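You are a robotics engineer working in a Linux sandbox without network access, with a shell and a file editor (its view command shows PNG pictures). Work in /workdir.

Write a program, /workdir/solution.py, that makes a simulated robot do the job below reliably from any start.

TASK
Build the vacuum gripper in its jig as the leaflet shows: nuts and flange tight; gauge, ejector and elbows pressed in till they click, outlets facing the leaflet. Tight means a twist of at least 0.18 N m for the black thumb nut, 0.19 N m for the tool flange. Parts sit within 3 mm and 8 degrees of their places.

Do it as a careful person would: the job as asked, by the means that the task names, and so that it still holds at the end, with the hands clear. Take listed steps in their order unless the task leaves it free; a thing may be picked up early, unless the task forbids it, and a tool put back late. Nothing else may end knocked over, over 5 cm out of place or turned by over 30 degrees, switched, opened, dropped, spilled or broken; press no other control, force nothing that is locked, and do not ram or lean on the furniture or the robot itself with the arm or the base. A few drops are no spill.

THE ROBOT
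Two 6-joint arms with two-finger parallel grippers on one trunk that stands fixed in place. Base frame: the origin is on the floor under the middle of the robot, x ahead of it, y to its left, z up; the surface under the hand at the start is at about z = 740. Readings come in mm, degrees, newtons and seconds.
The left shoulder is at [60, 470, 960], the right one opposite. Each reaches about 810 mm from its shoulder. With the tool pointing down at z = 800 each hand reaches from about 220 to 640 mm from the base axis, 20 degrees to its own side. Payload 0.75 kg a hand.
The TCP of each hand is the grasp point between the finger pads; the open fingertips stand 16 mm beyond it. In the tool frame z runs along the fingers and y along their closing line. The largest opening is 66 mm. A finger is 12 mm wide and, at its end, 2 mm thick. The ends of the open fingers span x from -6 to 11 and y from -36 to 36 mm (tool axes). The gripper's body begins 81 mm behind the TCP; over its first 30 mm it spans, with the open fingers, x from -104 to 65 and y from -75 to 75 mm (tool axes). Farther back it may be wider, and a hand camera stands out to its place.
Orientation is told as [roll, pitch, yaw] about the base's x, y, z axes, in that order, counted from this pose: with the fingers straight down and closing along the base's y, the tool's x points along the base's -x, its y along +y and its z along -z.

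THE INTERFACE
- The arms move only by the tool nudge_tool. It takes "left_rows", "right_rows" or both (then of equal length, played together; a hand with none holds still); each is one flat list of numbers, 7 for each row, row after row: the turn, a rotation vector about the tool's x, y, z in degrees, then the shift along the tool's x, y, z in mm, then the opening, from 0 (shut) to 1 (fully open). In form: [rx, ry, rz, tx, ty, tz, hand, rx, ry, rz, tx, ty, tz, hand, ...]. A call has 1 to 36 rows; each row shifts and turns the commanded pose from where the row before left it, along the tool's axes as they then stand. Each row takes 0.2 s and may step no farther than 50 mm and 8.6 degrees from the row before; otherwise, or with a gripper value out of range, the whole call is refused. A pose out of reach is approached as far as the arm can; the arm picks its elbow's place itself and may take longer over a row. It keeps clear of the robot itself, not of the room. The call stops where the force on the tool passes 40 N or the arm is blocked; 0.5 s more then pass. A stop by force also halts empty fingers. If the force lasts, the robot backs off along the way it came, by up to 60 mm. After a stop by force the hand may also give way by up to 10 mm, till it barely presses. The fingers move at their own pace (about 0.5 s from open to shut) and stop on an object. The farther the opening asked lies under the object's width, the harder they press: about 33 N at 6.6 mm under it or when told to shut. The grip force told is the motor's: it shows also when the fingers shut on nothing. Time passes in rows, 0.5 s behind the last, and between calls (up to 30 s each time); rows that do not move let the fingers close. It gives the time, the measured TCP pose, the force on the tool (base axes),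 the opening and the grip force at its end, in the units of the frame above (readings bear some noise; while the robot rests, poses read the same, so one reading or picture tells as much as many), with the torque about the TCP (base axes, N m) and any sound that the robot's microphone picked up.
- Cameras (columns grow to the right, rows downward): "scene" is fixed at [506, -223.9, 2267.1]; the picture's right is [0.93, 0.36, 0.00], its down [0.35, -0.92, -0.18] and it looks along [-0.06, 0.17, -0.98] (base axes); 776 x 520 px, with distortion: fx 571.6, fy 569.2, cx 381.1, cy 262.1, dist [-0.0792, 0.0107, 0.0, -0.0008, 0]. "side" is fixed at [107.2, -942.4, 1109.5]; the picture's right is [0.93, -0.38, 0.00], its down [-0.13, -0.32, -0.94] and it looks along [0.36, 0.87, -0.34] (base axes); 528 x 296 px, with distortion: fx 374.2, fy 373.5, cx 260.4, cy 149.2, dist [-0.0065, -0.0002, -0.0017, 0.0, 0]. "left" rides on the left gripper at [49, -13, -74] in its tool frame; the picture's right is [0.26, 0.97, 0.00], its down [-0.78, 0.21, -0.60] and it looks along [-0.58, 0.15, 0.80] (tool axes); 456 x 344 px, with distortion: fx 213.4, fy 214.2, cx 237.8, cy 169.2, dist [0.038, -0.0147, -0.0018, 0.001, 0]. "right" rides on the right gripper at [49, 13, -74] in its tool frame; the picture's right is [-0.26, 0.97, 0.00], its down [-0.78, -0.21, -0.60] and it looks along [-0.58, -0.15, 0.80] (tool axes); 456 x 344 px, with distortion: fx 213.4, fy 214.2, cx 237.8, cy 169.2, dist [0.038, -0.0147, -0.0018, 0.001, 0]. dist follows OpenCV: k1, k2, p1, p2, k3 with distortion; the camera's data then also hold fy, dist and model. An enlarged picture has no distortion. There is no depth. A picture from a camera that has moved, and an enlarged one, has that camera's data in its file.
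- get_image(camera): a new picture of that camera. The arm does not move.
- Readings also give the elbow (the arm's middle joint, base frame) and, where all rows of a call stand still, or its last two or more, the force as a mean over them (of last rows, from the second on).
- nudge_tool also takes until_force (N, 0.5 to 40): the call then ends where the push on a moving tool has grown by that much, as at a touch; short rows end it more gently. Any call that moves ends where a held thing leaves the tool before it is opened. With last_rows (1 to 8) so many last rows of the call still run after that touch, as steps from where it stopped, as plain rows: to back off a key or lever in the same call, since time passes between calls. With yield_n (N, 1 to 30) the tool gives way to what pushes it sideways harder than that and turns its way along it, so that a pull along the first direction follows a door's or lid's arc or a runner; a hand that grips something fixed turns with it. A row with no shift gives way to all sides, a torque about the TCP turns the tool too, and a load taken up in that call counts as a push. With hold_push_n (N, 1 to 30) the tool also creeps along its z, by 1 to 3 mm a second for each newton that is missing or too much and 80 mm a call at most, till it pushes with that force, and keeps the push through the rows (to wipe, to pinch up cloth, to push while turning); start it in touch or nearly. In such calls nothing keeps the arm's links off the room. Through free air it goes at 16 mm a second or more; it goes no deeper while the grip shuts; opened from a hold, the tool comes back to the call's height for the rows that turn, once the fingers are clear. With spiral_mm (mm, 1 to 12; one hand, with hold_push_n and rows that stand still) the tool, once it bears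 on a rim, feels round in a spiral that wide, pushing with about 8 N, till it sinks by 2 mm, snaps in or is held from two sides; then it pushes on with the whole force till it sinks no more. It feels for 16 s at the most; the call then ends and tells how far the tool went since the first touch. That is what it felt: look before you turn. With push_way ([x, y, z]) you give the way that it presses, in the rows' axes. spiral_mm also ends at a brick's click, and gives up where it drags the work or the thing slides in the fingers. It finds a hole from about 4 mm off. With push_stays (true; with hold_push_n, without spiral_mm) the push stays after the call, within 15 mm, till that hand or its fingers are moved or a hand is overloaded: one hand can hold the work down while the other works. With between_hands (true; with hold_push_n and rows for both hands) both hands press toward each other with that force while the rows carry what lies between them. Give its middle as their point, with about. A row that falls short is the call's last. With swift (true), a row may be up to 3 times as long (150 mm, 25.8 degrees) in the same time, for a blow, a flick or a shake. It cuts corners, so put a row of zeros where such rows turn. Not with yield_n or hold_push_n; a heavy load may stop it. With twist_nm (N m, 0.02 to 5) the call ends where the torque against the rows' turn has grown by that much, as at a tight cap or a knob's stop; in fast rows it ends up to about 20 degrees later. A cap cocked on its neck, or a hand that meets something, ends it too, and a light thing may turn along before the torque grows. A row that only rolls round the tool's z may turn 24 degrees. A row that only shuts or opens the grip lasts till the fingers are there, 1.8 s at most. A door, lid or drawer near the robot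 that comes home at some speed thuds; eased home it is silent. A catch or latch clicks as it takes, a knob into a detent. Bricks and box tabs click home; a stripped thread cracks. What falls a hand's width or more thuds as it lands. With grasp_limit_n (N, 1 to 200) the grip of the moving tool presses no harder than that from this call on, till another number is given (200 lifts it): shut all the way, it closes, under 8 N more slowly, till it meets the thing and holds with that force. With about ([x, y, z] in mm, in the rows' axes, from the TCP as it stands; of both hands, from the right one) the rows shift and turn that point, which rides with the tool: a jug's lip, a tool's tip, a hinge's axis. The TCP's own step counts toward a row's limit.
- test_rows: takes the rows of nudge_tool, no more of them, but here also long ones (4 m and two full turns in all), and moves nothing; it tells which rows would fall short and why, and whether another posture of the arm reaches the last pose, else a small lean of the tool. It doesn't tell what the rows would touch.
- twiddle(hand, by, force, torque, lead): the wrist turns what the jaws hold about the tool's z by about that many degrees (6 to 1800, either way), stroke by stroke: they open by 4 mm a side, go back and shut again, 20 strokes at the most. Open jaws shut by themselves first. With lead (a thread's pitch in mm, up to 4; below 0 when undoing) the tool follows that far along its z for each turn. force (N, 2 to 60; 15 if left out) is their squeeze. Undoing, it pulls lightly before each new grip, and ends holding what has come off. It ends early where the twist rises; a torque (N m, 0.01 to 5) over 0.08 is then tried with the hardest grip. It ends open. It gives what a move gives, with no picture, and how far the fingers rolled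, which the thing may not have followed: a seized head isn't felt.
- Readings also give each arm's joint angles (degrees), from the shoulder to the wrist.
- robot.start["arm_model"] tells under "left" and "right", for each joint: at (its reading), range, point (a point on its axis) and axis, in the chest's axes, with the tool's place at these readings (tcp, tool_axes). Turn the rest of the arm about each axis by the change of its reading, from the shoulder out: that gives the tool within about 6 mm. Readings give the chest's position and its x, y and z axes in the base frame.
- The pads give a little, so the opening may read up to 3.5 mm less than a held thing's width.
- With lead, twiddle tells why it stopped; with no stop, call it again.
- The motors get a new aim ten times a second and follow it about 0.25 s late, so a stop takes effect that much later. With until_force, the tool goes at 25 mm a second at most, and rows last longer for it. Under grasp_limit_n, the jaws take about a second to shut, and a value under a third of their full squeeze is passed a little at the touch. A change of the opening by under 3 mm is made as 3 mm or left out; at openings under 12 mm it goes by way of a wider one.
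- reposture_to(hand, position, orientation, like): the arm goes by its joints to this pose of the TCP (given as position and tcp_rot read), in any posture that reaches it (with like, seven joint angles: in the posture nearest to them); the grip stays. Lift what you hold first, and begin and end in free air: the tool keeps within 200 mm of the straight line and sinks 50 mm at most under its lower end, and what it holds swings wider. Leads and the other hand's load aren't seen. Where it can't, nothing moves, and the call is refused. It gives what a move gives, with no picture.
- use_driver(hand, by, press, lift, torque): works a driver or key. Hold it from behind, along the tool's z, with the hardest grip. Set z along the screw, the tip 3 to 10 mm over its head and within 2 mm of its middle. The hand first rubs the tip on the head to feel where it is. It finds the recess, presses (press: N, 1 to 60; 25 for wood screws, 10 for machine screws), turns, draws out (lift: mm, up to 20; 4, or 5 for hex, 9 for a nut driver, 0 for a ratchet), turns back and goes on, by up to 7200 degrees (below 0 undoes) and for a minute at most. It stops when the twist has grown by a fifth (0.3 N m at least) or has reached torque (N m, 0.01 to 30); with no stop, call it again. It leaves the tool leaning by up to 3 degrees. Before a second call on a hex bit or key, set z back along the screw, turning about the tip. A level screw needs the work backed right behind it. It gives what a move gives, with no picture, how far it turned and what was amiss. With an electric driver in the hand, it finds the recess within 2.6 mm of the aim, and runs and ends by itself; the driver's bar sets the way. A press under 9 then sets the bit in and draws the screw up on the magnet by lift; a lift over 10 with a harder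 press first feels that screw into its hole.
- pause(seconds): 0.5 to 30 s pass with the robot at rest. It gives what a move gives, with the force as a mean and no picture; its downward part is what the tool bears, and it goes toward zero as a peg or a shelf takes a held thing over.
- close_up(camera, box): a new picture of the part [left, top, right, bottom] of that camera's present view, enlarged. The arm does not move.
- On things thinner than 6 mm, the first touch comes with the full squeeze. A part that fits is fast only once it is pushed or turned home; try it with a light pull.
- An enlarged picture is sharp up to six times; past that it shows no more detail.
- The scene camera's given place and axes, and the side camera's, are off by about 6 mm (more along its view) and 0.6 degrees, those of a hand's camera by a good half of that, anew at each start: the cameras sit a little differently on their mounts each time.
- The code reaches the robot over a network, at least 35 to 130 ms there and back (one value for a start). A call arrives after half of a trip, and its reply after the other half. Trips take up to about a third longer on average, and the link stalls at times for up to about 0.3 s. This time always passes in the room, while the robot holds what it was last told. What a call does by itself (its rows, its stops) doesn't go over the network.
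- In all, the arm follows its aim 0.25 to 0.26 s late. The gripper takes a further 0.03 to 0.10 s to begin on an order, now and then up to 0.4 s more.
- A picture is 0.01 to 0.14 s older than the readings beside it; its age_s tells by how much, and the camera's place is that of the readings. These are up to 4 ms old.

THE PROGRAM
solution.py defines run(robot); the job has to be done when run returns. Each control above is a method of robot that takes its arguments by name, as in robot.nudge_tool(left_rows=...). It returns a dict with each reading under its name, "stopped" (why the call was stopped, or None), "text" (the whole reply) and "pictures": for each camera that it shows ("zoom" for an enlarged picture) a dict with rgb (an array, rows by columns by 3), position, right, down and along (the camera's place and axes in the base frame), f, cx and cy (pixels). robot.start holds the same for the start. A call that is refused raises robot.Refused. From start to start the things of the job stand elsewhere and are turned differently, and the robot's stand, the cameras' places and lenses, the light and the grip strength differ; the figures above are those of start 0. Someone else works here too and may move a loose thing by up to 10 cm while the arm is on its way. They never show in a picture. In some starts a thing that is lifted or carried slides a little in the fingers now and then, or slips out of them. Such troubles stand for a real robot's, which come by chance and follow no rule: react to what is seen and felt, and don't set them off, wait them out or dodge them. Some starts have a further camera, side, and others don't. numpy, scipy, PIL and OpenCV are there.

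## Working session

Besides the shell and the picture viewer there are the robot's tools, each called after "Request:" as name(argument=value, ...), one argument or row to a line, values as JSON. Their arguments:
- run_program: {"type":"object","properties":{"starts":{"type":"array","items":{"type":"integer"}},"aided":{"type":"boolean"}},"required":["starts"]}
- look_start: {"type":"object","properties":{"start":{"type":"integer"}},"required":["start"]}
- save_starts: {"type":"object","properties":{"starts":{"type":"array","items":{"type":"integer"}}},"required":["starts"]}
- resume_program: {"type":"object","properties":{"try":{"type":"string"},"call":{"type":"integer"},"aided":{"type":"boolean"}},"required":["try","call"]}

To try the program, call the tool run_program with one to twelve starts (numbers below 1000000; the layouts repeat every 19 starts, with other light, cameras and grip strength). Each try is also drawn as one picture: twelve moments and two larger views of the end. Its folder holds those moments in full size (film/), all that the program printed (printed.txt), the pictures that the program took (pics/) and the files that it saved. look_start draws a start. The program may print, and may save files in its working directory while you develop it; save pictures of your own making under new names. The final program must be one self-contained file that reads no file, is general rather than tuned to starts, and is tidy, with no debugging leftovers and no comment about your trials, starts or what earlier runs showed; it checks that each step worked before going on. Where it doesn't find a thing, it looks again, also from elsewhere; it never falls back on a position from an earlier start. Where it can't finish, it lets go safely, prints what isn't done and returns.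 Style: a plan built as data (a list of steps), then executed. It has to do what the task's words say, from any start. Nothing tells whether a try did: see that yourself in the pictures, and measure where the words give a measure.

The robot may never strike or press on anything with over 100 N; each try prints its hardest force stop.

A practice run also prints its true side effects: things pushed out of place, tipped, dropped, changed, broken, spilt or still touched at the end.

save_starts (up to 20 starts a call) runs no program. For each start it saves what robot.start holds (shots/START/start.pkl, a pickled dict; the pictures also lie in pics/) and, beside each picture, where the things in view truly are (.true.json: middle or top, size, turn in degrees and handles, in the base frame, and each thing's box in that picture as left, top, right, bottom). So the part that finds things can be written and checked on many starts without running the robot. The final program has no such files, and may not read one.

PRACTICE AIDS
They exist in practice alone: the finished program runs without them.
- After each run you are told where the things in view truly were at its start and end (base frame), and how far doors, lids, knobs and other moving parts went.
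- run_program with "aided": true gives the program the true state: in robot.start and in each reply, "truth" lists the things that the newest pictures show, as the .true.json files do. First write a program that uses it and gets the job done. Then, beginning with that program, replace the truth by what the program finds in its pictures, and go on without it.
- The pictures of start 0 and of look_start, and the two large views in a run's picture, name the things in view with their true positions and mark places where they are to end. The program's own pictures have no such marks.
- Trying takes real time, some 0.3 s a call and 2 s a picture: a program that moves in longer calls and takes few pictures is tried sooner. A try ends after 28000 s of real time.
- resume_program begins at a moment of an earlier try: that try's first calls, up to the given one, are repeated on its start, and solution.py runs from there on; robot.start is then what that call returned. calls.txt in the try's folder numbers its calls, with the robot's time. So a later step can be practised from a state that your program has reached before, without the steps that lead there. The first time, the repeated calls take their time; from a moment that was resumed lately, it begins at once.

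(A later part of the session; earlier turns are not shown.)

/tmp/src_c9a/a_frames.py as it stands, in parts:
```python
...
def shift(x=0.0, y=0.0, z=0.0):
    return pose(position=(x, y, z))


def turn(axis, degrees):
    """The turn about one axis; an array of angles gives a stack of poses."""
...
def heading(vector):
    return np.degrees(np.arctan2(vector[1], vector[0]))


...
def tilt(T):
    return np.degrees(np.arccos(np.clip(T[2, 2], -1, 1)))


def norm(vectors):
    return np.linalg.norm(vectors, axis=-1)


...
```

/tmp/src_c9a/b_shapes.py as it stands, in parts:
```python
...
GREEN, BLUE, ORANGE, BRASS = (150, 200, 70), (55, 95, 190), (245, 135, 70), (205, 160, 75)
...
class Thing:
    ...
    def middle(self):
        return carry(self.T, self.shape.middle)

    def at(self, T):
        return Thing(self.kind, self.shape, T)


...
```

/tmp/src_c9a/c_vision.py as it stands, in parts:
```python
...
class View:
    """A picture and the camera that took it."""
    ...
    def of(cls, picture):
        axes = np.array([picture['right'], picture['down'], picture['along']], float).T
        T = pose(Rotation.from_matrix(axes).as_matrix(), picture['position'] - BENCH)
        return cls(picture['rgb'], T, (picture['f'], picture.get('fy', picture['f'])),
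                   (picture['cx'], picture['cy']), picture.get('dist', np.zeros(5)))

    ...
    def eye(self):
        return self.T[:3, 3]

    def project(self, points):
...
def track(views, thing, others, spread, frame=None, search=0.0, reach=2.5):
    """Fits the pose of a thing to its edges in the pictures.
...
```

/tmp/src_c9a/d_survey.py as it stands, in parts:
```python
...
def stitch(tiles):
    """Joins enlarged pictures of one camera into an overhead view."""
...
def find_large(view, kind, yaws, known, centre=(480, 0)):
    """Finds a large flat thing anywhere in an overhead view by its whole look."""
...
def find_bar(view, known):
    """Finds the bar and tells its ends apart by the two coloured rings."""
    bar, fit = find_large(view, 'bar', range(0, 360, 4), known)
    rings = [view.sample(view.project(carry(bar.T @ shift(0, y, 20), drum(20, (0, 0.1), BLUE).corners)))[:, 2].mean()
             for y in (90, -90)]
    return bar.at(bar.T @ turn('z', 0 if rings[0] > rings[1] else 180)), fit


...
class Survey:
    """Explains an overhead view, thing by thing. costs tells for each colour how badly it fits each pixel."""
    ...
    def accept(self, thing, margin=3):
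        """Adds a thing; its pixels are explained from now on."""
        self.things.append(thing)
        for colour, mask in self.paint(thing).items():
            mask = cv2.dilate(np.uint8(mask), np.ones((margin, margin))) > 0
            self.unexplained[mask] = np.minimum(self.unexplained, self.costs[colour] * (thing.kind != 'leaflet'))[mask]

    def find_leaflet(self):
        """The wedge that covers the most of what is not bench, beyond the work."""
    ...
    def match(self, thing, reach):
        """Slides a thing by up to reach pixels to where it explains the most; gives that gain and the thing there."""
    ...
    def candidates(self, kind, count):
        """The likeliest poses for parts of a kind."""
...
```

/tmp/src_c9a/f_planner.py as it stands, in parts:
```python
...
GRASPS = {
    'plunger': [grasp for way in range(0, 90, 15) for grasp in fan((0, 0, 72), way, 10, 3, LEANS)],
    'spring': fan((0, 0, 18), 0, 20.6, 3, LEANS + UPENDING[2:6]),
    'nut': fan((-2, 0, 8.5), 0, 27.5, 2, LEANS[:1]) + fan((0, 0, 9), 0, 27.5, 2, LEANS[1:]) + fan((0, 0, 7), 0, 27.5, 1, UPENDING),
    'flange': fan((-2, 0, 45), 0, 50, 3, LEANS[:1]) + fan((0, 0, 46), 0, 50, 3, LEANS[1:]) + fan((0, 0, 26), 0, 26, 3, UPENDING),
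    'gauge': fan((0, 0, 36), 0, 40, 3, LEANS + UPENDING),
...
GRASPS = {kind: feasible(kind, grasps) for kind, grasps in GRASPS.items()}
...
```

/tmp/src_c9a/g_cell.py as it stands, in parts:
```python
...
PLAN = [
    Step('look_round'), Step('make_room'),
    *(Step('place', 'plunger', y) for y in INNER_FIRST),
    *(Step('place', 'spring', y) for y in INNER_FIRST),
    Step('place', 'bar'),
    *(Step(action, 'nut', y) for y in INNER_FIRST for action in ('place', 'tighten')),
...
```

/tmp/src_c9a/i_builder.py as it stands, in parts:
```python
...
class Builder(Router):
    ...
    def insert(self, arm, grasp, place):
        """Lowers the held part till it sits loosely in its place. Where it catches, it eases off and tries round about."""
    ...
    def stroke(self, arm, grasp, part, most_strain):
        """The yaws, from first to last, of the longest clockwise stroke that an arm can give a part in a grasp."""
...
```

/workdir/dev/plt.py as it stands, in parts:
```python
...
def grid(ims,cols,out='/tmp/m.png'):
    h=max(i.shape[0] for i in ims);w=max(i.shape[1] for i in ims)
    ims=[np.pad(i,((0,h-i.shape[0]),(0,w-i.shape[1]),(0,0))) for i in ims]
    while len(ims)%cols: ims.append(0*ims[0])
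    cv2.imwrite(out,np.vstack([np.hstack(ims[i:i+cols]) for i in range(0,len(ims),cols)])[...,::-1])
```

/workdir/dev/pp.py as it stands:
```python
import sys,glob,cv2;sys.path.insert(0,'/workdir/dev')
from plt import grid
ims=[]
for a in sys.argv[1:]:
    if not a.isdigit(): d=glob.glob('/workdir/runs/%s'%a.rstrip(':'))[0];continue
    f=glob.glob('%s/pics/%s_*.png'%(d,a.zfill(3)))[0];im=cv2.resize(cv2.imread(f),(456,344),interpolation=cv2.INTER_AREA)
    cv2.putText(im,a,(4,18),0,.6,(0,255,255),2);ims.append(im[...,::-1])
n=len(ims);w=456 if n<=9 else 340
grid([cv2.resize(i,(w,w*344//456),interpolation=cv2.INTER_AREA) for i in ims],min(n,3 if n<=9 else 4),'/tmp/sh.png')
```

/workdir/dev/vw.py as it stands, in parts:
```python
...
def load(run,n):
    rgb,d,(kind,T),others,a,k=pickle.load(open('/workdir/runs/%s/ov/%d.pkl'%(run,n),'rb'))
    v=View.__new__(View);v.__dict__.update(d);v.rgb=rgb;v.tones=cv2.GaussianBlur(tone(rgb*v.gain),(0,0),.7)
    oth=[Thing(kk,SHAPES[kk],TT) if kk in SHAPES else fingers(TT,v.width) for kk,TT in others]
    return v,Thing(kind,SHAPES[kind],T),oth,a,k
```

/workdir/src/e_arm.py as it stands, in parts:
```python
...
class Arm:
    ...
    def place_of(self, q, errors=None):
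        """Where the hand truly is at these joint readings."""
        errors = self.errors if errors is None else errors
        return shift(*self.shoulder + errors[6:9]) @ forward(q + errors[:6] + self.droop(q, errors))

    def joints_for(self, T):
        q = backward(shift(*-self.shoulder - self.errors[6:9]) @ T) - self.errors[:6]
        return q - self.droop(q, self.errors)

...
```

View /tmp/a.png

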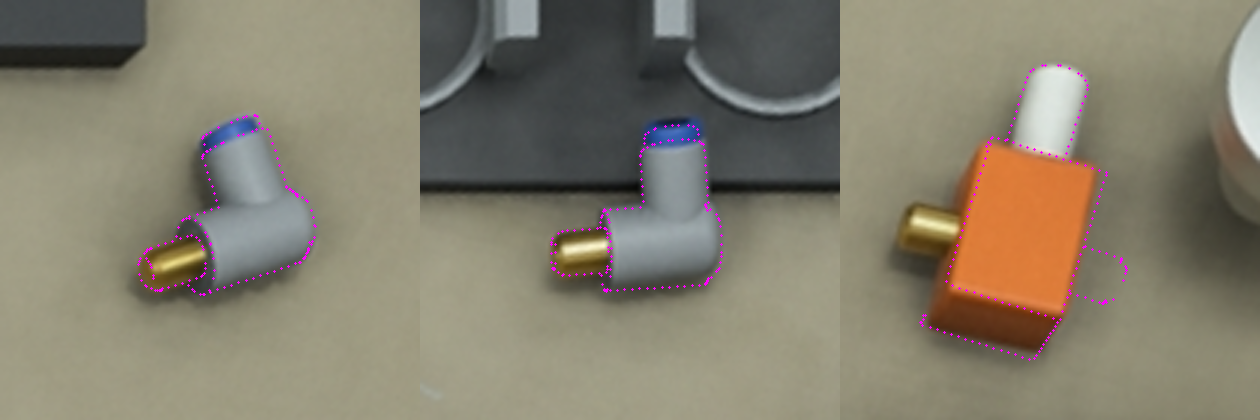

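View /tmp/sh.png

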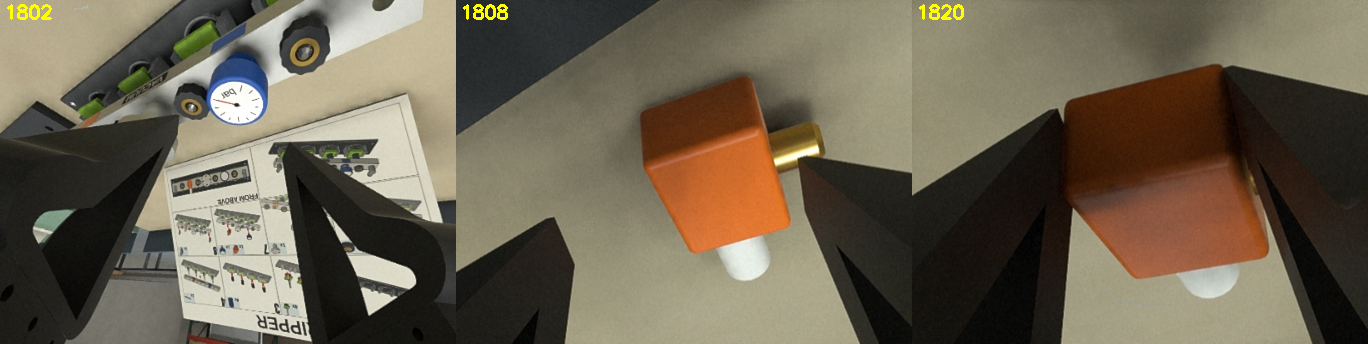

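```bash
cd /workdir; cat > dev/sv.py <<'E'
import sys,glob,json,os;sys.path.insert(0,'/workdir/dev')
os.environ['OMP_NUM_THREADS']=os.environ['OPENBLAS_NUM_THREADS']='1'
from dv import *
def pic(f):
    d=json.load(open(f[:-3]+'json'));d['rgb']=cv2.imread(f)[...,::-1].copy();d['position']=np.array(d['position']);return View.of(d)
def first_scan(run):
    T=[pic(f) for n in range(1,30) for f in glob.glob('/workdir/runs/%s/pics/%03d_zoom.png'%(run,n))]
    return stitch([t for t in T if t.eye[2]>1000])
def prepared(v):
    s=Survey(v);jig=find_large(v,'jig',(-3,0,3),[])[0];s.accept(jig,7);s.accept(find_large(v,'holder',range(-12,13,4),s.things)[0],7);s.accept(find_bar(v,s.things)[0],7);s.accept(s.find_leaflet(),15);return s
E
python3 - <<'E'
import sys;sys.path.insert(0,'/workdir/dev')
from sv import *
v=first_scan('038_start203');s=prepared(v)
for t in s.candidates('ejector',1):
    if norm(t.middle[:2]-[685,-337])<30:
        f=track([v],t,s.things,(2,2,.01,.01,.01,6),reach=3);print(t.T[2,:3].round(),'yaw %d->%d'%(heading(t.T[:,0]),heading(f.T[:,0])),t.middle.round(),'gain0 %d share %.2f n %d gain %d'%(s.match(t,1)[0],f.share,f.count,s.match(t.at(f.T),1)[0]))
E
python3 dev/pp.py 038_start201: 1377 1388 1390 1394 1412 1413 1415 1466 1489
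```

```text
[0. 1. 0.] yaw -14->-12 [ 682. -329.   10.] gain0 5172 share 0.53 n 199 gain 5677
[0. 1. 0.] yaw 0->-2 [ 682. -329.   10.] gain0 2955 share 0.29 n 199 gain 4932
[ 0. -1.  0.] yaw -14->-17 [ 682. -342.   10.] gain0 5080 share 0.55 n 165 gain 5643
[ 0. -1.  0.] yaw -30->-23 [ 682. -340.   10.] gain0 3979 share 0.34 n 168 gain 4836
[ 0.  0. -1.] yaw -14->-12 [ 682. -335.   20.] gain0 4506 share 0.34 n 227 gain 4739
[ 0.  0. -1.] yaw -30->-23 [ 682. -332.   20.] gain0 2815 share 0.18 n 195 gain 4179
[1. 0. 0.] yaw 75->67 [ 672. -324.   29.] gain0 4568 share 0.26 n 165 gain 4499
[1. 0. 0.] yaw -165->76 [ 668. -332.   29.] gain0 4329 share 0.26 n 183 gain 4468
```

View /tmp/sh.png

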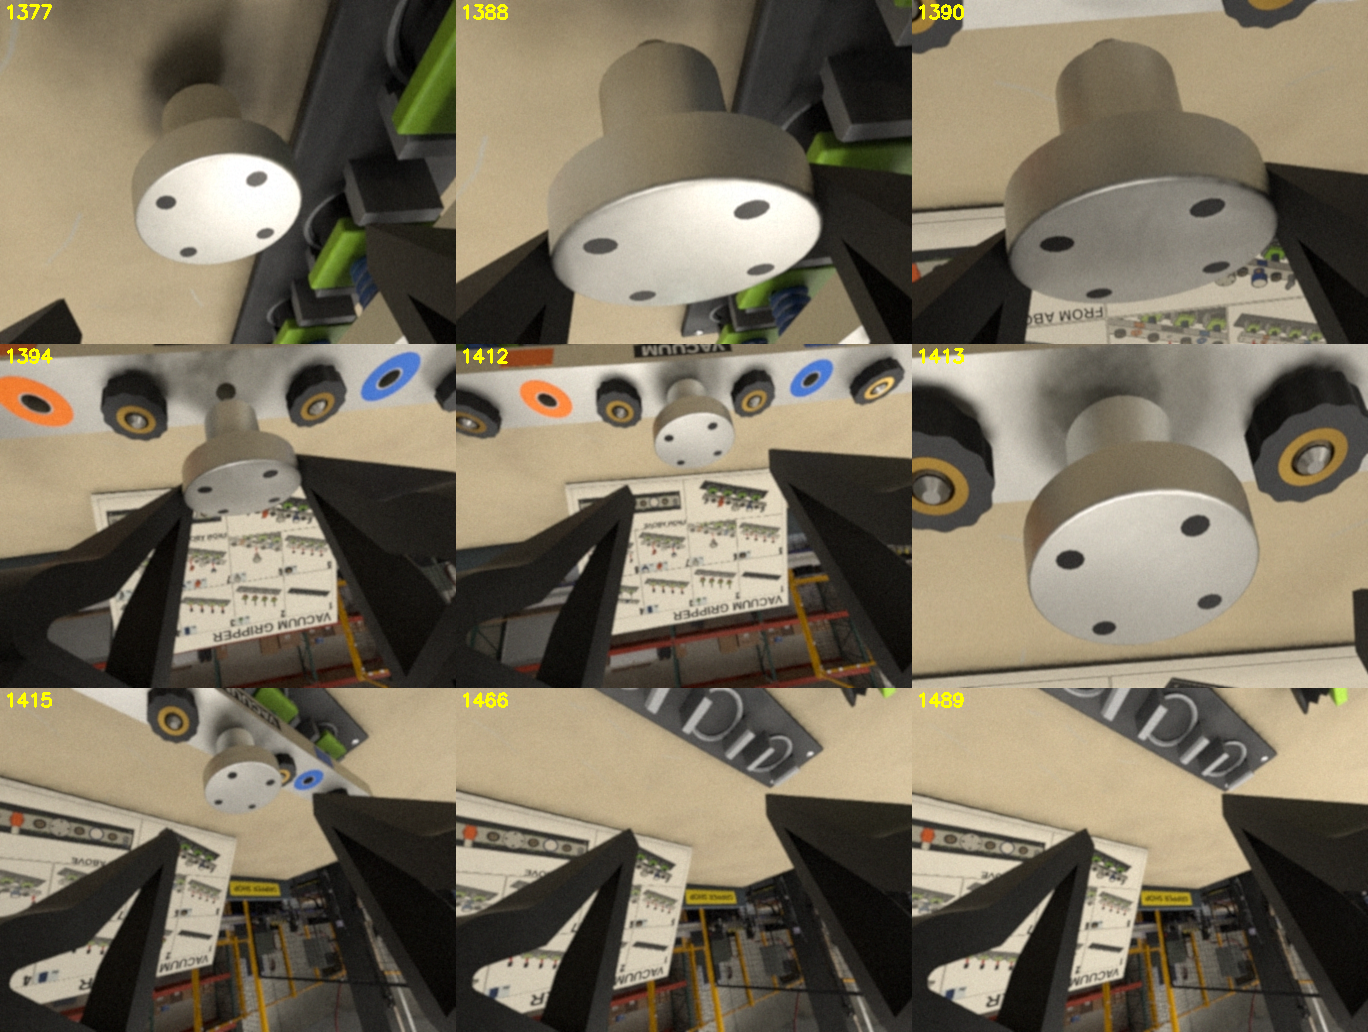

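```bash
cd /workdir; awk '$1>=1412 && $1<=1456 {printf "%s:%.1f%s ", $1, $2-p, ($4=="nudge_tool"?"":"("$4")")} {p=$2}' runs/038_start201/calls.txt; echo; sed -n '1415p;1450p' runs/038_start201/calls.txt; ls runs/038_start201/film; grep -h "screw" runs/03[67]_start*/out.txt | awk '{print $3,$4}' | sort | uniq -c | sort -k2n | awk '{printf "%s x lean %s span %s; ", $1,$2,$3}'; for r in runs/03[67]_start*; do echo $r $(( ${r##*start} % 19 )) $(grep screw $r/out.txt | awk '{printf "%s%s/%s ", substr($2,1,1),$3,$4}'); done
```

```text
1412:0.1(close_up) 1413:0.0(close_up) 1414:0.1(close_up) 1415:0.1(close_up) 1416:0.0(close_up) 1417:0.1(close_up) 1418:0.0(close_up) 1419:0.1(close_up) 1420:9.1 1421:4.8 1422:0.1(get_image) 1423:7.0 1424:1.2 1425:0.0(close_up) 1426:0.1(close_up) 1427:0.0(close_up) 1428:0.1(close_up) 1429:0.1(close_up) 1430:0.0(close_up) 1431:0.1(close_up) 1432:0.0(close_up) 1433:0.1(close_up) 1434:11.0 1435:4.6 1436:0.1(get_image) 1437:1.4 1438:3.2 1439:0.7 1440:0.8 1441:0.7 1442:1.4 1443:1.2 1444:0.9 1445:7.0 1446:4.7 1447:0.1(close_up) 1448:0.0(close_up) 1449:0.1(close_up) 1450:0.1(close_up) 1451:0.0(close_up) 1452:0.1(close_up) 1453:0.1(close_up) 1454:0.0(close_up) 1455:0.1(close_up) 1456:10.0 
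1415 2323.1 s close_up
1450 2384.0 s close_up
00_0s.png
01_77s.png
02_141s.png
03_228s.png
04_354s.png
05_543s.png
06_876s.png
07_1087s.png
08_1343s.png
09_1657s.png
10_2047s.png
11_2505s.png
1 x lean 0 span 290.0; 1 x lean 0 span 295.0; 2 x lean 0 span 310.0; 3 x lean 0 span 300.0; 3 x lean 0 span 320.0; 36 x lean 0 span 305.0; 46 x lean 0 span 325.0; 1 x lean 12 span 130.0; 1 x lean 12 span 160.0; 1 x lean 12 span 170.0; 1 x lean 12 span 175.0; 1 x lean 12 span 180.0; 2 x lean 12 span 140.0; 2 x lean 12 span 145.0; 3 x lean 12 span 165.0; 3 x lean 12 span 190.0; 4 x lean 12 span 155.0; 4 x lean 12 span 185.0; 1 x lean 22 span 120.0; 1 x lean 22 span 145.0; 2 x lean 22 span 110.0; 2 x lean 22 span 95.0; 1 x lean 33 span 120.0; 1 x lean 33 span 80.0; runs/036_start115 1 r0/325.0 l12/185.0 r0/325.0 l0/325.0 r0/320.0
runs/036_start117 3 l0/325.0 l0/325.0 l0/325.0 l0/325.0 l0/325.0
runs/036_start118 4 l12/185.0 l12/185.0 l0/325.0 r0/325.0 l0/325.0 l0/325.0
runs/036_start119 5 l0/325.0 l0/325.0 l0/325.0 l0/325.0 l0/325.0
runs/036_start120 6 r12/180.0 l12/185.0 r0/325.0 l0/325.0 l22/120.0
runs/036_start121 7 l12/175.0 l0/325.0 r0/325.0 l0/325.0 l0/325.0
runs/036_start124 10 r0/325.0 l0/325.0 r0/325.0 l0/325.0 l0/320.0
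runs/036_start126 12 r12/165.0 l0/325.0 r0/325.0 l0/325.0 l0/325.0
runs/036_start128 14 l12/165.0 l0/325.0 r0/325.0 l0/325.0 l0/325.0
runs/036_start129 15 l12/190.0 l12/190.0 l12/190.0 l0/325.0 r12/145.0 l0/325.0 l0/325.0
runs/036_start131 17 r0/325.0 l0/325.0 r0/325.0 l0/325.0 r0/325.0
runs/036_start132 18 r0/325.0 r12/170.0 r0/325.0 l0/325.0 r0/320.0
runs/037_start133 0 l12/155.0 l0/305.0 r0/305.0 l0/305.0 l0/310.0
runs/037_start135 2 l12/145.0 l0/305.0 r0/305.0 l0/305.0 l0/300.0
runs/037_start136 3 l0/305.0 l0/305.0 r0/305.0 l0/310.0 l0/305.0
runs/037_start138 5 l0/305.0 l0/305.0 l0/305.0 l0/305.0 l0/305.0
runs/037_start139 6 r12/155.0 l12/165.0 r0/305.0 l0/305.0 l22/110.0
runs/037_start140 7 l12/155.0 l0/305.0 r0/305.0 l0/305.0 l0/305.0
runs/037_start141 8 l0/305.0 l0/305.0 r0/300.0 l0/305.0 l0/305.0
runs/037_start142 9 l22/110.0 l0/305.0 r0/300.0 l0/305.0 l12/140.0
runs/037_start144 11 r12/140.0 l12/130.0 r0/305.0 l0/305.0 r33/120.0
runs/037_start146 13 r22/95.0 l22/95.0 r0/295.0 l0/290.0 l33/80.0
runs/037_start148 15 l12/160.0 l0/305.0 r22/145.0 l0/305.0 l0/305.0
runs/037_start149 16 l12/155.0 l0/305.0 r0/305.0 l0/305.0 l0/305.0
```

View /workdir/runs/038_start201/film.png

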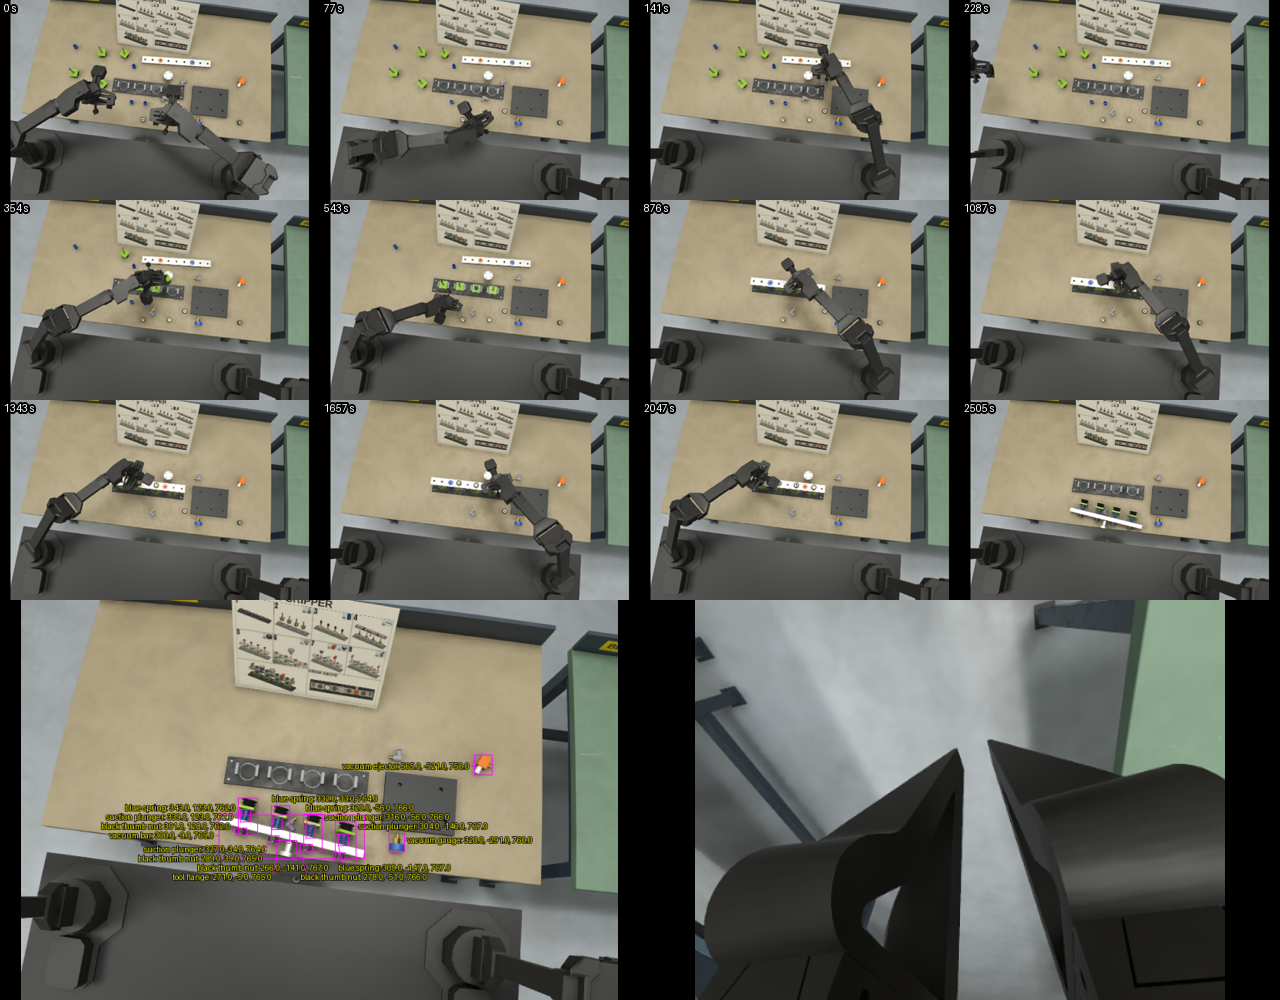

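```bash
cd /workdir; awk '$1>=1340 && $1<=1402 {printf "%s:%.1f%s ", $1, $2-p, ($4=="nudge_tool"?"":"("$4")")} {p=$2}' runs/038_start201/calls.txt; echo; grep -n "STEP 20" -A6 runs/037_start144/out.txt | cut -c1-250;  grep -n "STEP 20" -A6 runs/037_start146/out.txt | cut -c1-250; wc -l runs/037_start144/calls.txt; tail -1 runs/037_start144/out.txt
```

```text
1340:0.8 1341:1.0 1342:0.7 1343:1.1 1344:0.8 1345:1.6 1346:0.1(get_image) 1347:0.1(close_up) 1348:2.4 1349:0.2(get_image) 1350:1.4 1351:0.7 1352:3.3 1353:0.9 1354:0.7 1355:1.5 1356:8.3 1357:1.0 1358:5.3 1359:0.7 1360:0.9 1361:0.8 1362:0.7 1363:0.8 1364:0.7 1365:1.4 1366:6.0 1367:0.8 1368:0.7 1369:0.8 1370:0.7 1371:1.4 1372:1.1 1373:1.0 1374:1.4 1375:1.0 1376:5.9 1377:0.8 1378:0.7 1379:0.9 1380:0.7 1381:0.8 1382:0.8 1383:1.1 1384:1.1 1385:1.0 1386:7.0 1387:4.5 1388:0.1(close_up) 1389:0.0(close_up) 1390:0.1(close_up) 1391:0.1(close_up) 1392:0.0(close_up) 1393:0.1(close_up) 1394:0.0(close_up) 1395:0.1(close_up) 1396:0.1(close_up) 1397:8.2 1398:4.9 1399:0.2(get_image) 1400:1.4 1401:3.1 1402:0.8 
240:STEP 20 tighten the flange at +0 mm  call 1318 t 2281 real 2308 cpu 77
241-    #124 locate work 0.91 n132 [-0.1  0.7  1.6 -0.3  0.2 -0.1]
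242-    [1403 nudge_tool] stopped in row 3 (right hand): the torque grew by the amount asked; the commanded pose is now the measured one
243-    [1445 nudge_tool] stopped in row 18 (right hand): the torque grew by the amount asked; the commanded pose is now the measured one
244-    screw right 33 120.0 togo 3 free 0.04 -0.16 -0.17 -0.11 86:0.19 119:0.01 120:-0.11 119:0.15 58:0.07 42s:-0.24 0.37 0.25 0.30 0.37 0.65
245-    #125 locate work 0.92 n132 [ 0.3  0.8  1.1  0.1 -0.4 -0. ]
246-    #126 examine flange 0.80 n204 [-0.2 -0.2  0.1 -0.7  0.5 -0. ]
242:STEP 20 tighten the flange at +0 mm  call 1585 t 2380 real 2405 cpu 46
243-    #120 locate work 0.87 n175 [-0.9  0.1  0.9  0.1  0.1 -0. ]
244-    [1775 nudge_tool] stopped in row 3 (left hand): the torque grew by the amount asked; the commanded pose is now the measured one
245-    screw left 33 80.0 togo -16 free -0.04 79:-0.05 79:-0.06 79:0.02 79:-0.13 79:-0.08 20:0.01 58:0.19 1s:-0.38 0.13 0.22 0.31 0.30 0.39 0.74
246-    #121 locate work 0.89 n182 [-0.  -0.   0.6  0.1 -0.2 -0.1]
247-    #122 examine flange 0.80 n191 [ 0.9 -0.1 -0.7 -0.   0.2  0. ]
248-STEP 21 place the gauge at +90 mm  call 1786 t 2720 real 2726 cpu 47
1902 runs/037_start144/calls.txt
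END call 1902 t 3074 real 3028
```

```bash
cd /workdir; cat > dev/ts.py <<'E'
import sys,glob,pickle,numpy as np
np.set_printoptions(precision=1,suppress=True,linewidth=220)
d=glob.glob('/workdir/runs/%s*'%sys.argv[1])[0];tr=pickle.load(open(d+'/trace.pkl','rb'));c0=None
for a in sys.argv[2:]:
    lo,hi=map(int,a.split('-'));print('--',a)
    for t in tr:
        if lo<=t[0]<=hi:
            T=t[6];c=T[:3,:3]@[2.8,0,13]+T[:3,3];c0=c if c0 is None else c0
            print(t[0],t[3][:5],c-c0,'yaw %.0f'%np.degrees(np.arctan2(T[1,1],T[0,1])),'q',t[5].round().astype(int),'F',t[8][:3].round().astype(int),'tw %.2f Mz %.2f'%(T[:3,2]@t[8][3:]/T[2,2],t[8][5]),'w',t[9])
E
python3 dev/ts.py 037_start144 1324-1345 1401-1414 1440-1453
```

```text
-- 1324-1345
1324 lower [0. 0. 0.] yaw -160 q [ 40  67  28  30  75 -76] F [-14 -11   1] tw -0.06 Mz -0.09 w 64.3
1325 lower [-0.8  0.6 -0. ] yaw -160 q [ 40  67  28  30  75 -77] F [-6 -2  2] tw -0.06 Mz -0.08 w 64.3
1326 lower [-1.2  0.7 -0.4] yaw -160 q [ 40  67  28  30  75 -77] F [-3 -1  3] tw -0.05 Mz 0.01 w 64.3
1327 lower [-1.7  1.7 -0.5] yaw -160 q [ 40  68  28  31  75 -77] F [2 2 3] tw 0.02 Mz 0.06 w 64.3
1328 lower [-2.6  0.9 -4.1] yaw -160 q [ 40  68  29  31  75 -77] F [2 3 2] tw -0.01 Mz 0.06 w 64.3
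1329 settl [-1.7 -0.2 -4.7] yaw -160 q [ 40  68  28  30  76 -76] F [-1 -1  0] tw -0.12 Mz -0.02 w 64.3
1330 settl [-1.1  0.2 -4.4] yaw -160 q [ 40  68  28  30  75 -77] F [11  9 -2] tw -0.06 Mz -0.01 w 64.3
1331 settl [-2.8 -0.4 -1.9] yaw -159 q [ 40  68  28  31  76 -77] F [-4 -3 -4] tw 0.13 Mz 0.05 w 64.3
1332 settl [-0.2  1.6  0.3] yaw -160 q [ 40  67  29  31  75 -77] F [16 14 -1] tw -0.01 Mz 0.00 w 64.3
1333 settl [-4.1 -0.8 -0.5] yaw -160 q [ 40  67  29  31  76 -77] F [-13 -11   0] tw 0.06 Mz 0.02 w 64.3
1334 settl [-1.1  0.5 -0.2] yaw -160 q [ 40  67  28  31  75 -77] F [-2 -2  1] tw -0.11 Mz -0.03 w 64.3
1335 grip [-1.2  0.6 -0.3] yaw -160 q [ 40  67  29  31  75 -77] F [3 3 4] tw -0.12 Mz -0.08 w 48.4
1336 swing [-1.4  0.  -0.7] yaw 80 q [ 59  65  33 -34  72  76] F [ -8 -15  -3] tw 0.15 Mz 0.13 w 48.4
1337 grip [-1.5  1.9  3.9] yaw 80 q [ 59  65  32 -34  72  76] F [ -9 -16  -1] tw 0.02 Mz 0.08 w 62.3
1338 swing [-1.3  3.9  8.1] yaw -160 q [ 40  66  29  30  75 -76] F [-13 -11   0] tw -0.09 Mz -0.09 w 62.3
1339 lower [-2.2  2.   5.7] yaw -160 q [ 40  67  28  30  76 -76] F [-15 -11   0] tw 0.05 Mz 0.00 w 62.3
1340 lower [-0.1  2.   6. ] yaw -160 q [ 40  67  28  30  75 -76] F [-2 -3  2] tw -0.09 Mz -0.03 w 62.3
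1341 lower [-0.7  1.   2.1] yaw -160 q [ 40  67  29  30  75 -76] F [4 4 3] tw -0.00 Mz 0.01 w 62.3
1342 lower [-1.4  0.2 -0.7] yaw -160 q [ 40  67  29  30  75 -76] F [-6 -4  2] tw -0.06 Mz -0.07 w 62.3
1343 lower [-1.4  0.3 -2.2] yaw -160 q [ 40  67  29  30  75 -77] F [3 3 3] tw -0.09 Mz -0.03 w 62.3
1344 grip [-2.   0.2 -2.3] yaw -160 q [ 40  67  29  30  75 -77] F [-9 -7  1] tw 0.01 Mz -0.13 w 48.4
1345 swing [-2.   0.1 -2.5] yaw 80 q [ 59  65  33 -34  71  76] F [ -9 -16  -2] tw 0.04 Mz 0.17 w 48.4
-- 1401-1414
1401 settl [-2.3  0.6 -3.2] yaw -160 q [ 40  68  28  30  75 -76] F [-15 -12   0] tw 0.07 Mz 0.03 w 61.5
1402 grip [-2.1  0.7 -3.2] yaw -160 q [ 40  68  28  30  76 -76] F [-16 -12   0] tw 0.06 Mz -0.03 w 48.2
1403 swing [-3.   0.8 -3.2] yaw -171 q [ 41  61  42  30  63 -69] F [-10  -8  -3] tw 0.00 Mz -0.18 w 48.2
1404 swing [-2.5  0.8 -3.4] yaw -173 q [ 41  60  44  30  61 -68] F [12 11 -3] tw 0.10 Mz 0.20 w 48.2
1405 swing [-2.5  0.8 -3.5] yaw -176 q [ 41  59  46  29  59 -65] F [12 10 -2] tw -0.03 Mz 0.15 w 48.2
1406 swing [-2.6  0.8 -3.4] yaw -179 q [ 42  57  48  28  56 -62] F [12 10  0] tw -0.18 Mz 0.14 w 48.2
1407 swing [-2.   0.9 -3.5] yaw 178 q [ 42  57  50  27  54 -59] F [9 9 0] tw -0.06 Mz 0.15 w 48.2
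1408 swing [-2.2  0.9 -3.5] yaw 175 q [ 43  55  52  27  51 -57] F [9 8 1] tw -0.21 Mz 0.17 w 48.2
1409 swing [-1.7  1.  -3.6] yaw 172 q [ 43  55  53  25  49 -52] F [8 6 0] tw -0.16 Mz 0.14 w 48.2
1410 swing [-2.   1.  -3.5] yaw 169 q [ 44  54  55  24  47 -50] F [7 7 2] tw -0.17 Mz 0.21 w 48.2
1411 swing [-1.4  1.1 -3.4] yaw 166 q [ 44  53  56  23  45 -47] F [8 6 1] tw -0.11 Mz 0.12 w 48.2
1412 swing [ 0.2  0.2 -3.4] yaw 80 q [ 59  66  33 -35  72  77] F [-10 -14   3] tw 0.19 Mz 0.13 w 48.2
1413 grip [-0.4 -1.3 -9.2] yaw 80 q [ 59  66  32 -35  72  77] F [-10 -15   0] tw 0.04 Mz 0.12 w 62.2
1414 swing [ 2.3 -2.8 -3.3] yaw -161 q [ 39  67  30  30  74 -76] F [-14 -11   0] tw -0.12 Mz -0.13 w 62.2
-- 1440-1453
1440 swing [-3.2  1.8 -3. ] yaw -161 q [ 40  66  31  30  73 -76] F [-13 -11   0] tw -0.06 Mz -0.07 w 62.3
1441 lower [-3.1  1.9 -5.9] yaw -160 q [ 40  67  30  30  74 -77] F [-15 -12   0] tw -0.06 Mz -0.09 w 62.3
1442 settl [-1.5  1.2 -6.4] yaw -160 q [ 40  68  29  30  75 -77] F [-14 -10   0] tw -0.07 Mz -0.10 w 62.3
1443 grip [-1.6  1.2 -5.5] yaw -160 q [ 40  68  29  30  75 -77] F [-10  -8   2] tw 0.02 Mz -0.01 w 48.2
1444 swing [-1.1  1.2 -5.6] yaw 142 q [49 50 62  1 35 -5] F [8 9 0] tw 0.07 Mz 0.09 w 48.2
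1445 swing [-0.6  0.2 -5.8] yaw 99 q [ 57  57  50 -33  53  62] F [ 4 10  3] tw -0.24 Mz -0.44 w 48.2
1446 swing [-2.1  0.  -5.4] yaw 97 q [ 58  57  49 -32  56  64] F [ -4 -10  -3] tw 0.37 Mz 0.44 w 48.2
1447 swing [-2.2  0.2 -5.4] yaw 94 q [ 58  58  46 -33  58  66] F [ -6 -11  -1] tw 0.25 Mz 0.38 w 48.2
1448 swing [-0.8  0.1 -5.7] yaw 91 q [ 58  60  44 -33  61  69] F [ -8 -14   1] tw 0.30 Mz 0.42 w 48.2
1449 swing [-0.8 -0.  -5.7] yaw 88 q [ 59  61  42 -34  63  71] F [ -7 -14   2] tw 0.37 Mz 0.45 w 48.2
1450 swing [-0.8  0.1 -5.7] yaw 85 q [ 59  63  38 -34  66  73] F [ -8 -15   1] tw 0.65 Mz 0.75 w 48.2
1451 grip [-0.6 -0.1 -6.9] yaw 84 q [ 59  63  38 -34  67  74] F [ -8 -14   1] tw 0.08 Mz 0.07 w 62.2
1452 move [-16.9   2.6  14.7] yaw 84 q [ 60  60  38 -34  70  75] F [ 9 16 -1] tw 0.12 Mz 0.12 w 62.2
1453 move [-19.3 -23.2  45.7] yaw 139 q [49 40 69 -2 37 -1] F [ 7 10 -1] tw -0.04 Mz -0.05 w 62.2
```

```bash
cd /workdir; python3 - <<'E'
import sys;sys.path.insert(0,'/workdir/dev')
from sv import *
b,_=pickle.load(open('runs/037_start144/ck20.pkl','rb'));arm=b.arms[1];part=b.placed[PLAN[19]]
for g in GRASPS['flange']:
    if round(180-tilt(g.hand))==33:
        f,l=b.stroke(arm,g,part,.45)
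        if f>l:
            print('stroke',f,l)
            for k in range(0,9):
                T=shift(*part.T[:3,3])@turn('z',l-3*k)@g.hand;q=arm.joints_for(T);print(k,q.round(),'commanded hand',arm.place_of(q)[:3,3].round())
E
cat > /tmp/tw.py <<'E'
import sys;sys.path.insert(0,'/workdir/dev')
from sv import *
TW=shift(z=26)@turn('x',180)@shift(z=-26)
for run in sys.argv[1:]:
    run=os.path.basename(run);v=first_scan(run);s=prepared(v);best=[]
    for t in s.candidates('ejector',1):
        f=track([v],t,s.things,(2,2,.01,.01,.01,6),reach=3);t=t.at(f.T);best.append((f.share**2*(s.match(t,1)[0]+500*f.share),f.share,t))
    best.sort(key=lambda a:-a[0]);t=best[0][2]
    print(run,'merits',[int(b[0]) for b in best[:3]],'share %.2f'%best[0][1],'gain %d twin %d'%(s.match(t,1)[0],s.match(t.at(t.T@TW),1)[0]),flush=True)
E
(python3 /tmp/tw.py runs/038_start* > /tmp/o1.txt &) ; python3 /tmp/tw.py runs/037_start*; sleep 5; cat /tmp/o1.txt
```

```text
stroke 110.0 -10.0
0 [ 59.  65.  33. -34.  71.  77.] commanded hand [476.  12. 139.]
1 [ 60.  67.  29. -35.  75.  78.] commanded hand [476.  13. 139.]
2 [ 60.  70.  25. -35.  78.  80.] commanded hand [477.  13. 139.]
3 [ 60.  72.  19. -35.  82.  81.] commanded hand [477.  13. 139.]
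4 [ 60.  77.  11. -35.  88.  82.] commanded hand [477.  13. 139.]
5 [ 60.  82. -90. -35.  94.  81.] commanded hand [ 380. -147.  571.]
6 [ 60.  82. -90. -35.  95.  84.] commanded hand [ 381. -146.  565.]
7 [ 60.  82. -90. -35.  97.  86.] commanded hand [ 381. -146.  559.]
8 [ 60.  82. -90. -36.  98.  89.] commanded hand [ 381. -146.  553.]
stroke 215.0 165.0
0 [  60.   68.   28.  -35.   77. -100.] commanded hand [472.  14. 136.]
1 [ 60.  71.  23. -35.  80. -98.] commanded hand [472.  15. 136.]
2 [ 60.  74.  16. -35.  85. -97.] commanded hand [472.  15. 136.]
3 [ 60.  82. -90. -35.  93. -99.] commanded hand [ 379. -143.  571.]
4 [ 61.  82. -90. -35.  95. -97.] commanded hand [ 379. -143.  565.]
5 [ 61.  83. -90. -35.  96. -94.] commanded hand [ 379. -142.  559.]
6 [ 61.  83. -90. -35.  98. -91.] commanded hand [ 380. -142.  553.]
7 [ 61.  83. -90. -36.  99. -89.] commanded hand [ 380. -142.  547.]
8 [ 60.  83. -90. -35. 101. -86.] commanded hand [ 380. -141.  541.]
037_start133 merits [11388, 11326, 11270] share 0.96 gain 11950 twin 8799
037_start135 merits [14248, 13876, 13690] share 0.86 gain 18670 twin 16126
037_start136 merits [14677, 14669, 14652] share 0.98 gain 14650 twin 11157
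037_start138 merits [8354, 8250, 2682] share 0.91 gain 9747 twin 6374
037_start139 merits [13522, 13500, 13371] share 0.93 gain 15056 twin 11751
037_start140 merits [8600, 8258, 8028] share 0.75 gain 15018 twin 12544
037_start141 merits [10988, 10985, 10858] share 0.92 gain 12618 twin 9866
037_start142 merits [11422, 10679, 2490] share 0.88 gain 14367 twin 11094
037_start144 merits [10414, 10360, 10352] share 0.84 gain 14435 twin 11737
037_start146 merits [13976, 13973, 13955] share 0.95 gain 15146 twin 11802
037_start148 merits [11982, 11959, 11829] share 0.83 gain 16806 twin 13848
037_start149 merits [7662, 2074, 1327] share 0.98 gain 7555 twin 4175
038_start191 merits [10873, 10479, 4701] share 0.89 gain 13300 twin 10523
038_start192 merits [17339, 17291, 17037] share 0.96 gain 18435 twin 15675
038_start194 merits [13394, 13228, 13097] share 0.92 gain 15407 twin 11586
038_start196 merits [9744, 9364, 1850] share 0.97 gain 9763 twin 6738
038_start198 merits [11951, 11861, 11808] share 0.90 gain 14322 twin 11166
038_start200 merits [10130, 9916, 3005] share 1.00 gain 9630 twin 6455
038_start201 merits [13601, 13423, 13264] share 0.91 gain 15791 twin 12253
038_start202 merits [14425, 13458, 3707] share 0.93 gain 16237 twin 13042
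038_start203 merits [1760, 1686, 576] share 0.55 gain 5643 twin 7137
038_start204 merits [14505, 14473, 14301] share 0.91 gain 17004 twin 14054
038_start207 merits [11543, 3598, 3527] share 0.96 gain 12004 twin 8630
038_start208 merits [10958, 10815, 4648] share 0.83 gain 15538 twin 13002
```

```bash
cd /workdir; python3 - <<'E'
import sys;sys.path.insert(0,'/workdir/dev')
from sv import *
TW=shift(z=26)@turn('x',180)@shift(z=-26)
v=first_scan('038_start203');s=prepared(v);print(v.eye,v.gain)
c=s.candidates('ejector',1);ims=[]
for t in c[:3:2]:
  for T in (t.T,t.T@TW):
    for kw in (dict(reach=3),dict(reach=5),dict(reach=3,search=6)):
        f=track([v],t.at(T),s.things,(2,2,.01,.01,.01,6),**kw);p=t.at(f.T);print(T[2,1].round(),kw,p.middle.round(1),round(heading(f.T[:,0])),'%.2f'%f.share,int(s.match(p,1)[0]))
cc=v.project(t.middle).astype(int);crop=lambda im,k=1:cv2.resize(im[(cc[1]-70)//k:(cc[1]+70)//k,(cc[0]-70)//k:(cc[0]+70)//k],(420,420),interpolation=cv2.INTER_NEAREST)
g=lambda a:np.repeat(np.uint8(a*8)[...,None],3,2)
grid([crop(v.rgb),crop(g(s.unexplained),2),crop(g(s.costs[ORANGE]),2),crop(g(s.costs[BRASS]),2)],4,'/tmp/a.png')
print(v.rgb[cc[1],cc[0]]*v.gain)
E
```

```text
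[ -27.7  108.8 1438. ] [1.18 1.13 1.17]
0.0 {'reach': 3} [ 705.7 -405.    28.8] 47 0.07 4110
0.0 {'reach': 5} [ 704.  -404.5   28.8] -34 0.12 3979
0.0 {'reach': 3, 'search': 6} [ 700.5 -403.3   28.8] -99 0.10 3039
0.0 {'reach': 3} [ 705.7 -394.6   28.8] -90 0.00 2588
0.0 {'reach': 5} [ 704.2 -392.9   28.8] 164 0.03 2335
0.0 {'reach': 3, 'search': 6} [ 700.8 -397.2   28.8] 108 0.10 2360
0.0 {'reach': 3} [ 428.4 -189.9   28.8] -129 0.18 3298
0.0 {'reach': 5} [ 428.5 -189.9   28.8] -124 0.21 3276
0.0 {'reach': 3, 'search': 6} [ 431.4 -196.9   28.8] -103 0.11 2536
0.0 {'reach': 3} [ 424.7 -178.1   28.8] 165 0.21 2063
0.0 {'reach': 5} [ 424.9 -178.1   28.8] 148 0.19 1939
0.0 {'reach': 3, 'search': 6} [ 427.1 -183.4   28.8] 167 0.14 2096
[274.74 240.16 248.78]
```

View /tmp/a.png

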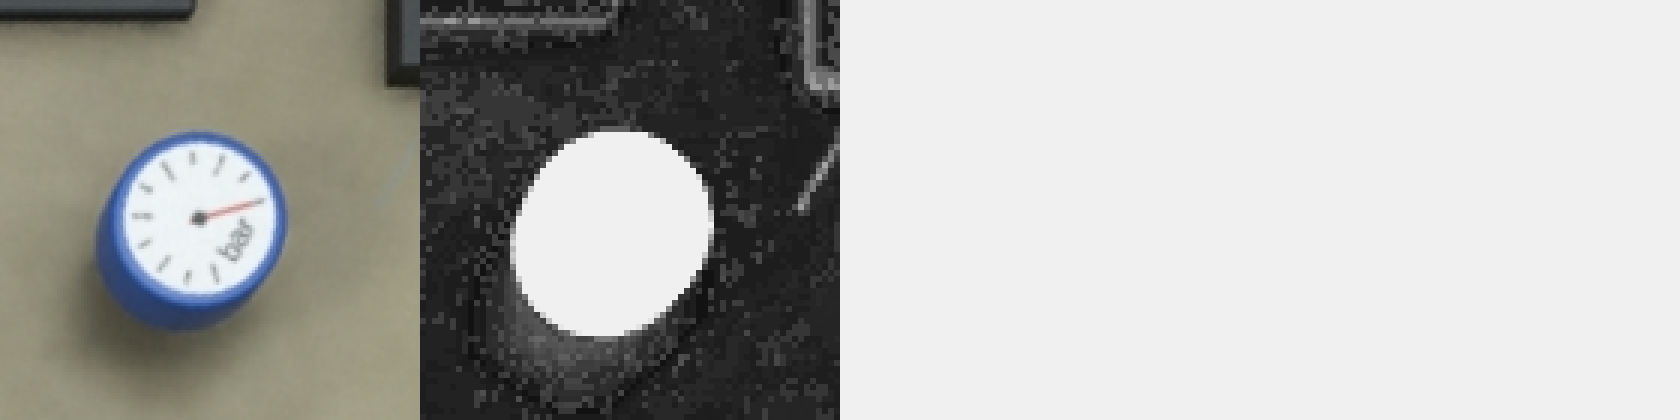

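```bash
cd /workdir; python3 - <<'E'
import sys;sys.path.insert(0,'/workdir/dev')
from sv import *
TW=shift(z=26)@turn('x',180)@shift(z=-26)
v=first_scan('038_start203');s=prepared(v)
c=[t for t in s.candidates('ejector',1) if norm(t.middle[:2]-[685,-337])<30];ims=[]
for t in c[:3:2]:
  for T in (t.T,t.T@TW):
    for kw in (dict(reach=3),dict(reach=5)):
        f=track([v],t.at(T),s.things,(2,2,.01,.01,.01,6),**kw);p=t.at(f.T);print(T[2,1].round(),kw,p.middle.round(1),round(heading(f.T[:,0])),'%.2f'%f.share,int(s.match(p,1)[0]))
cc=v.project(t.middle).astype(int);crop=lambda im,k=1:cv2.resize(im[(cc[1]-70)//k:(cc[1]+70)//k,(cc[0]-70)//k:(cc[0]+70)//k],(340,340),interpolation=cv2.INTER_NEAREST)
g=lambda a:np.repeat(np.uint8(a*8)[...,None],3,2)
grid([crop(v.rgb),crop(g(s.unexplained),2),crop(g(s.costs[ORANGE]),2),crop(g(s.costs[BRASS]),2)],4,'/tmp/a.png')
for run in sorted(glob.glob('runs/038_start*')):
    v=first_scan(run[5:]);b=v.rgb*v.gain;m=(b[...,0]>1.45*b[...,1])&(b[...,0]>170)&(b[...,1]>1.2*b[...,2]);n,lab,st,_=cv2.connectedComponentsWithStats(np.uint8(m));k=1+st[1:,4].argmax()
    print(run[-3:],np.median(b[lab==k],0).round(),v.gain)
E
```

```text
1.0 {'reach': 3} [ 682.7 -328.4    9.8] -12 0.53 5677
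1.0 {'reach': 5} [ 682.7 -328.4    9.8] -12 0.53 5718
-1.0 {'reach': 3} [ 679.3 -341.2    9.8] -20 0.28 3968
-1.0 {'reach': 5} [ 683.7 -343.     9.8] -18 0.55 5631
-1.0 {'reach': 3} [ 683.8 -343.     9.8] -18 0.55 5643
-1.0 {'reach': 5} [ 683.8 -343.     9.8] -18 0.56 5643
1.0 {'reach': 3} [ 687.3 -329.7    9.8] -13 0.84 8375
1.0 {'reach': 5} [ 687.3 -329.6    9.8] -13 0.85 8421
191 [234. 150.  94.] [0.92 0.92 0.94]
192 [245. 151.  92.] [0.96 0.9  0.86]
194 [237. 154.  97.] [0.93 0.84 0.82]
196 [250. 156. 108.] [0.99 1.01 1.08]
198 [261. 146.  76.] [1.07 1.08 1.11]
200 [273. 176. 136.] [1.15 1.1  1.08]
201 [254. 141.  71.] [1.07 1.08 1.16]
202 [268. 159.  97.] [1.2  1.16 1.2 ]
203 [261. 139.  67.] [1.18 1.13 1.17]
204 [199. 119.  59.] [0.83 0.83 0.84]
207 [262. 178. 137.] [1.07 1.04 1.05]
208 [264. 149.  85.] [1.12 1.11 1.12]
```

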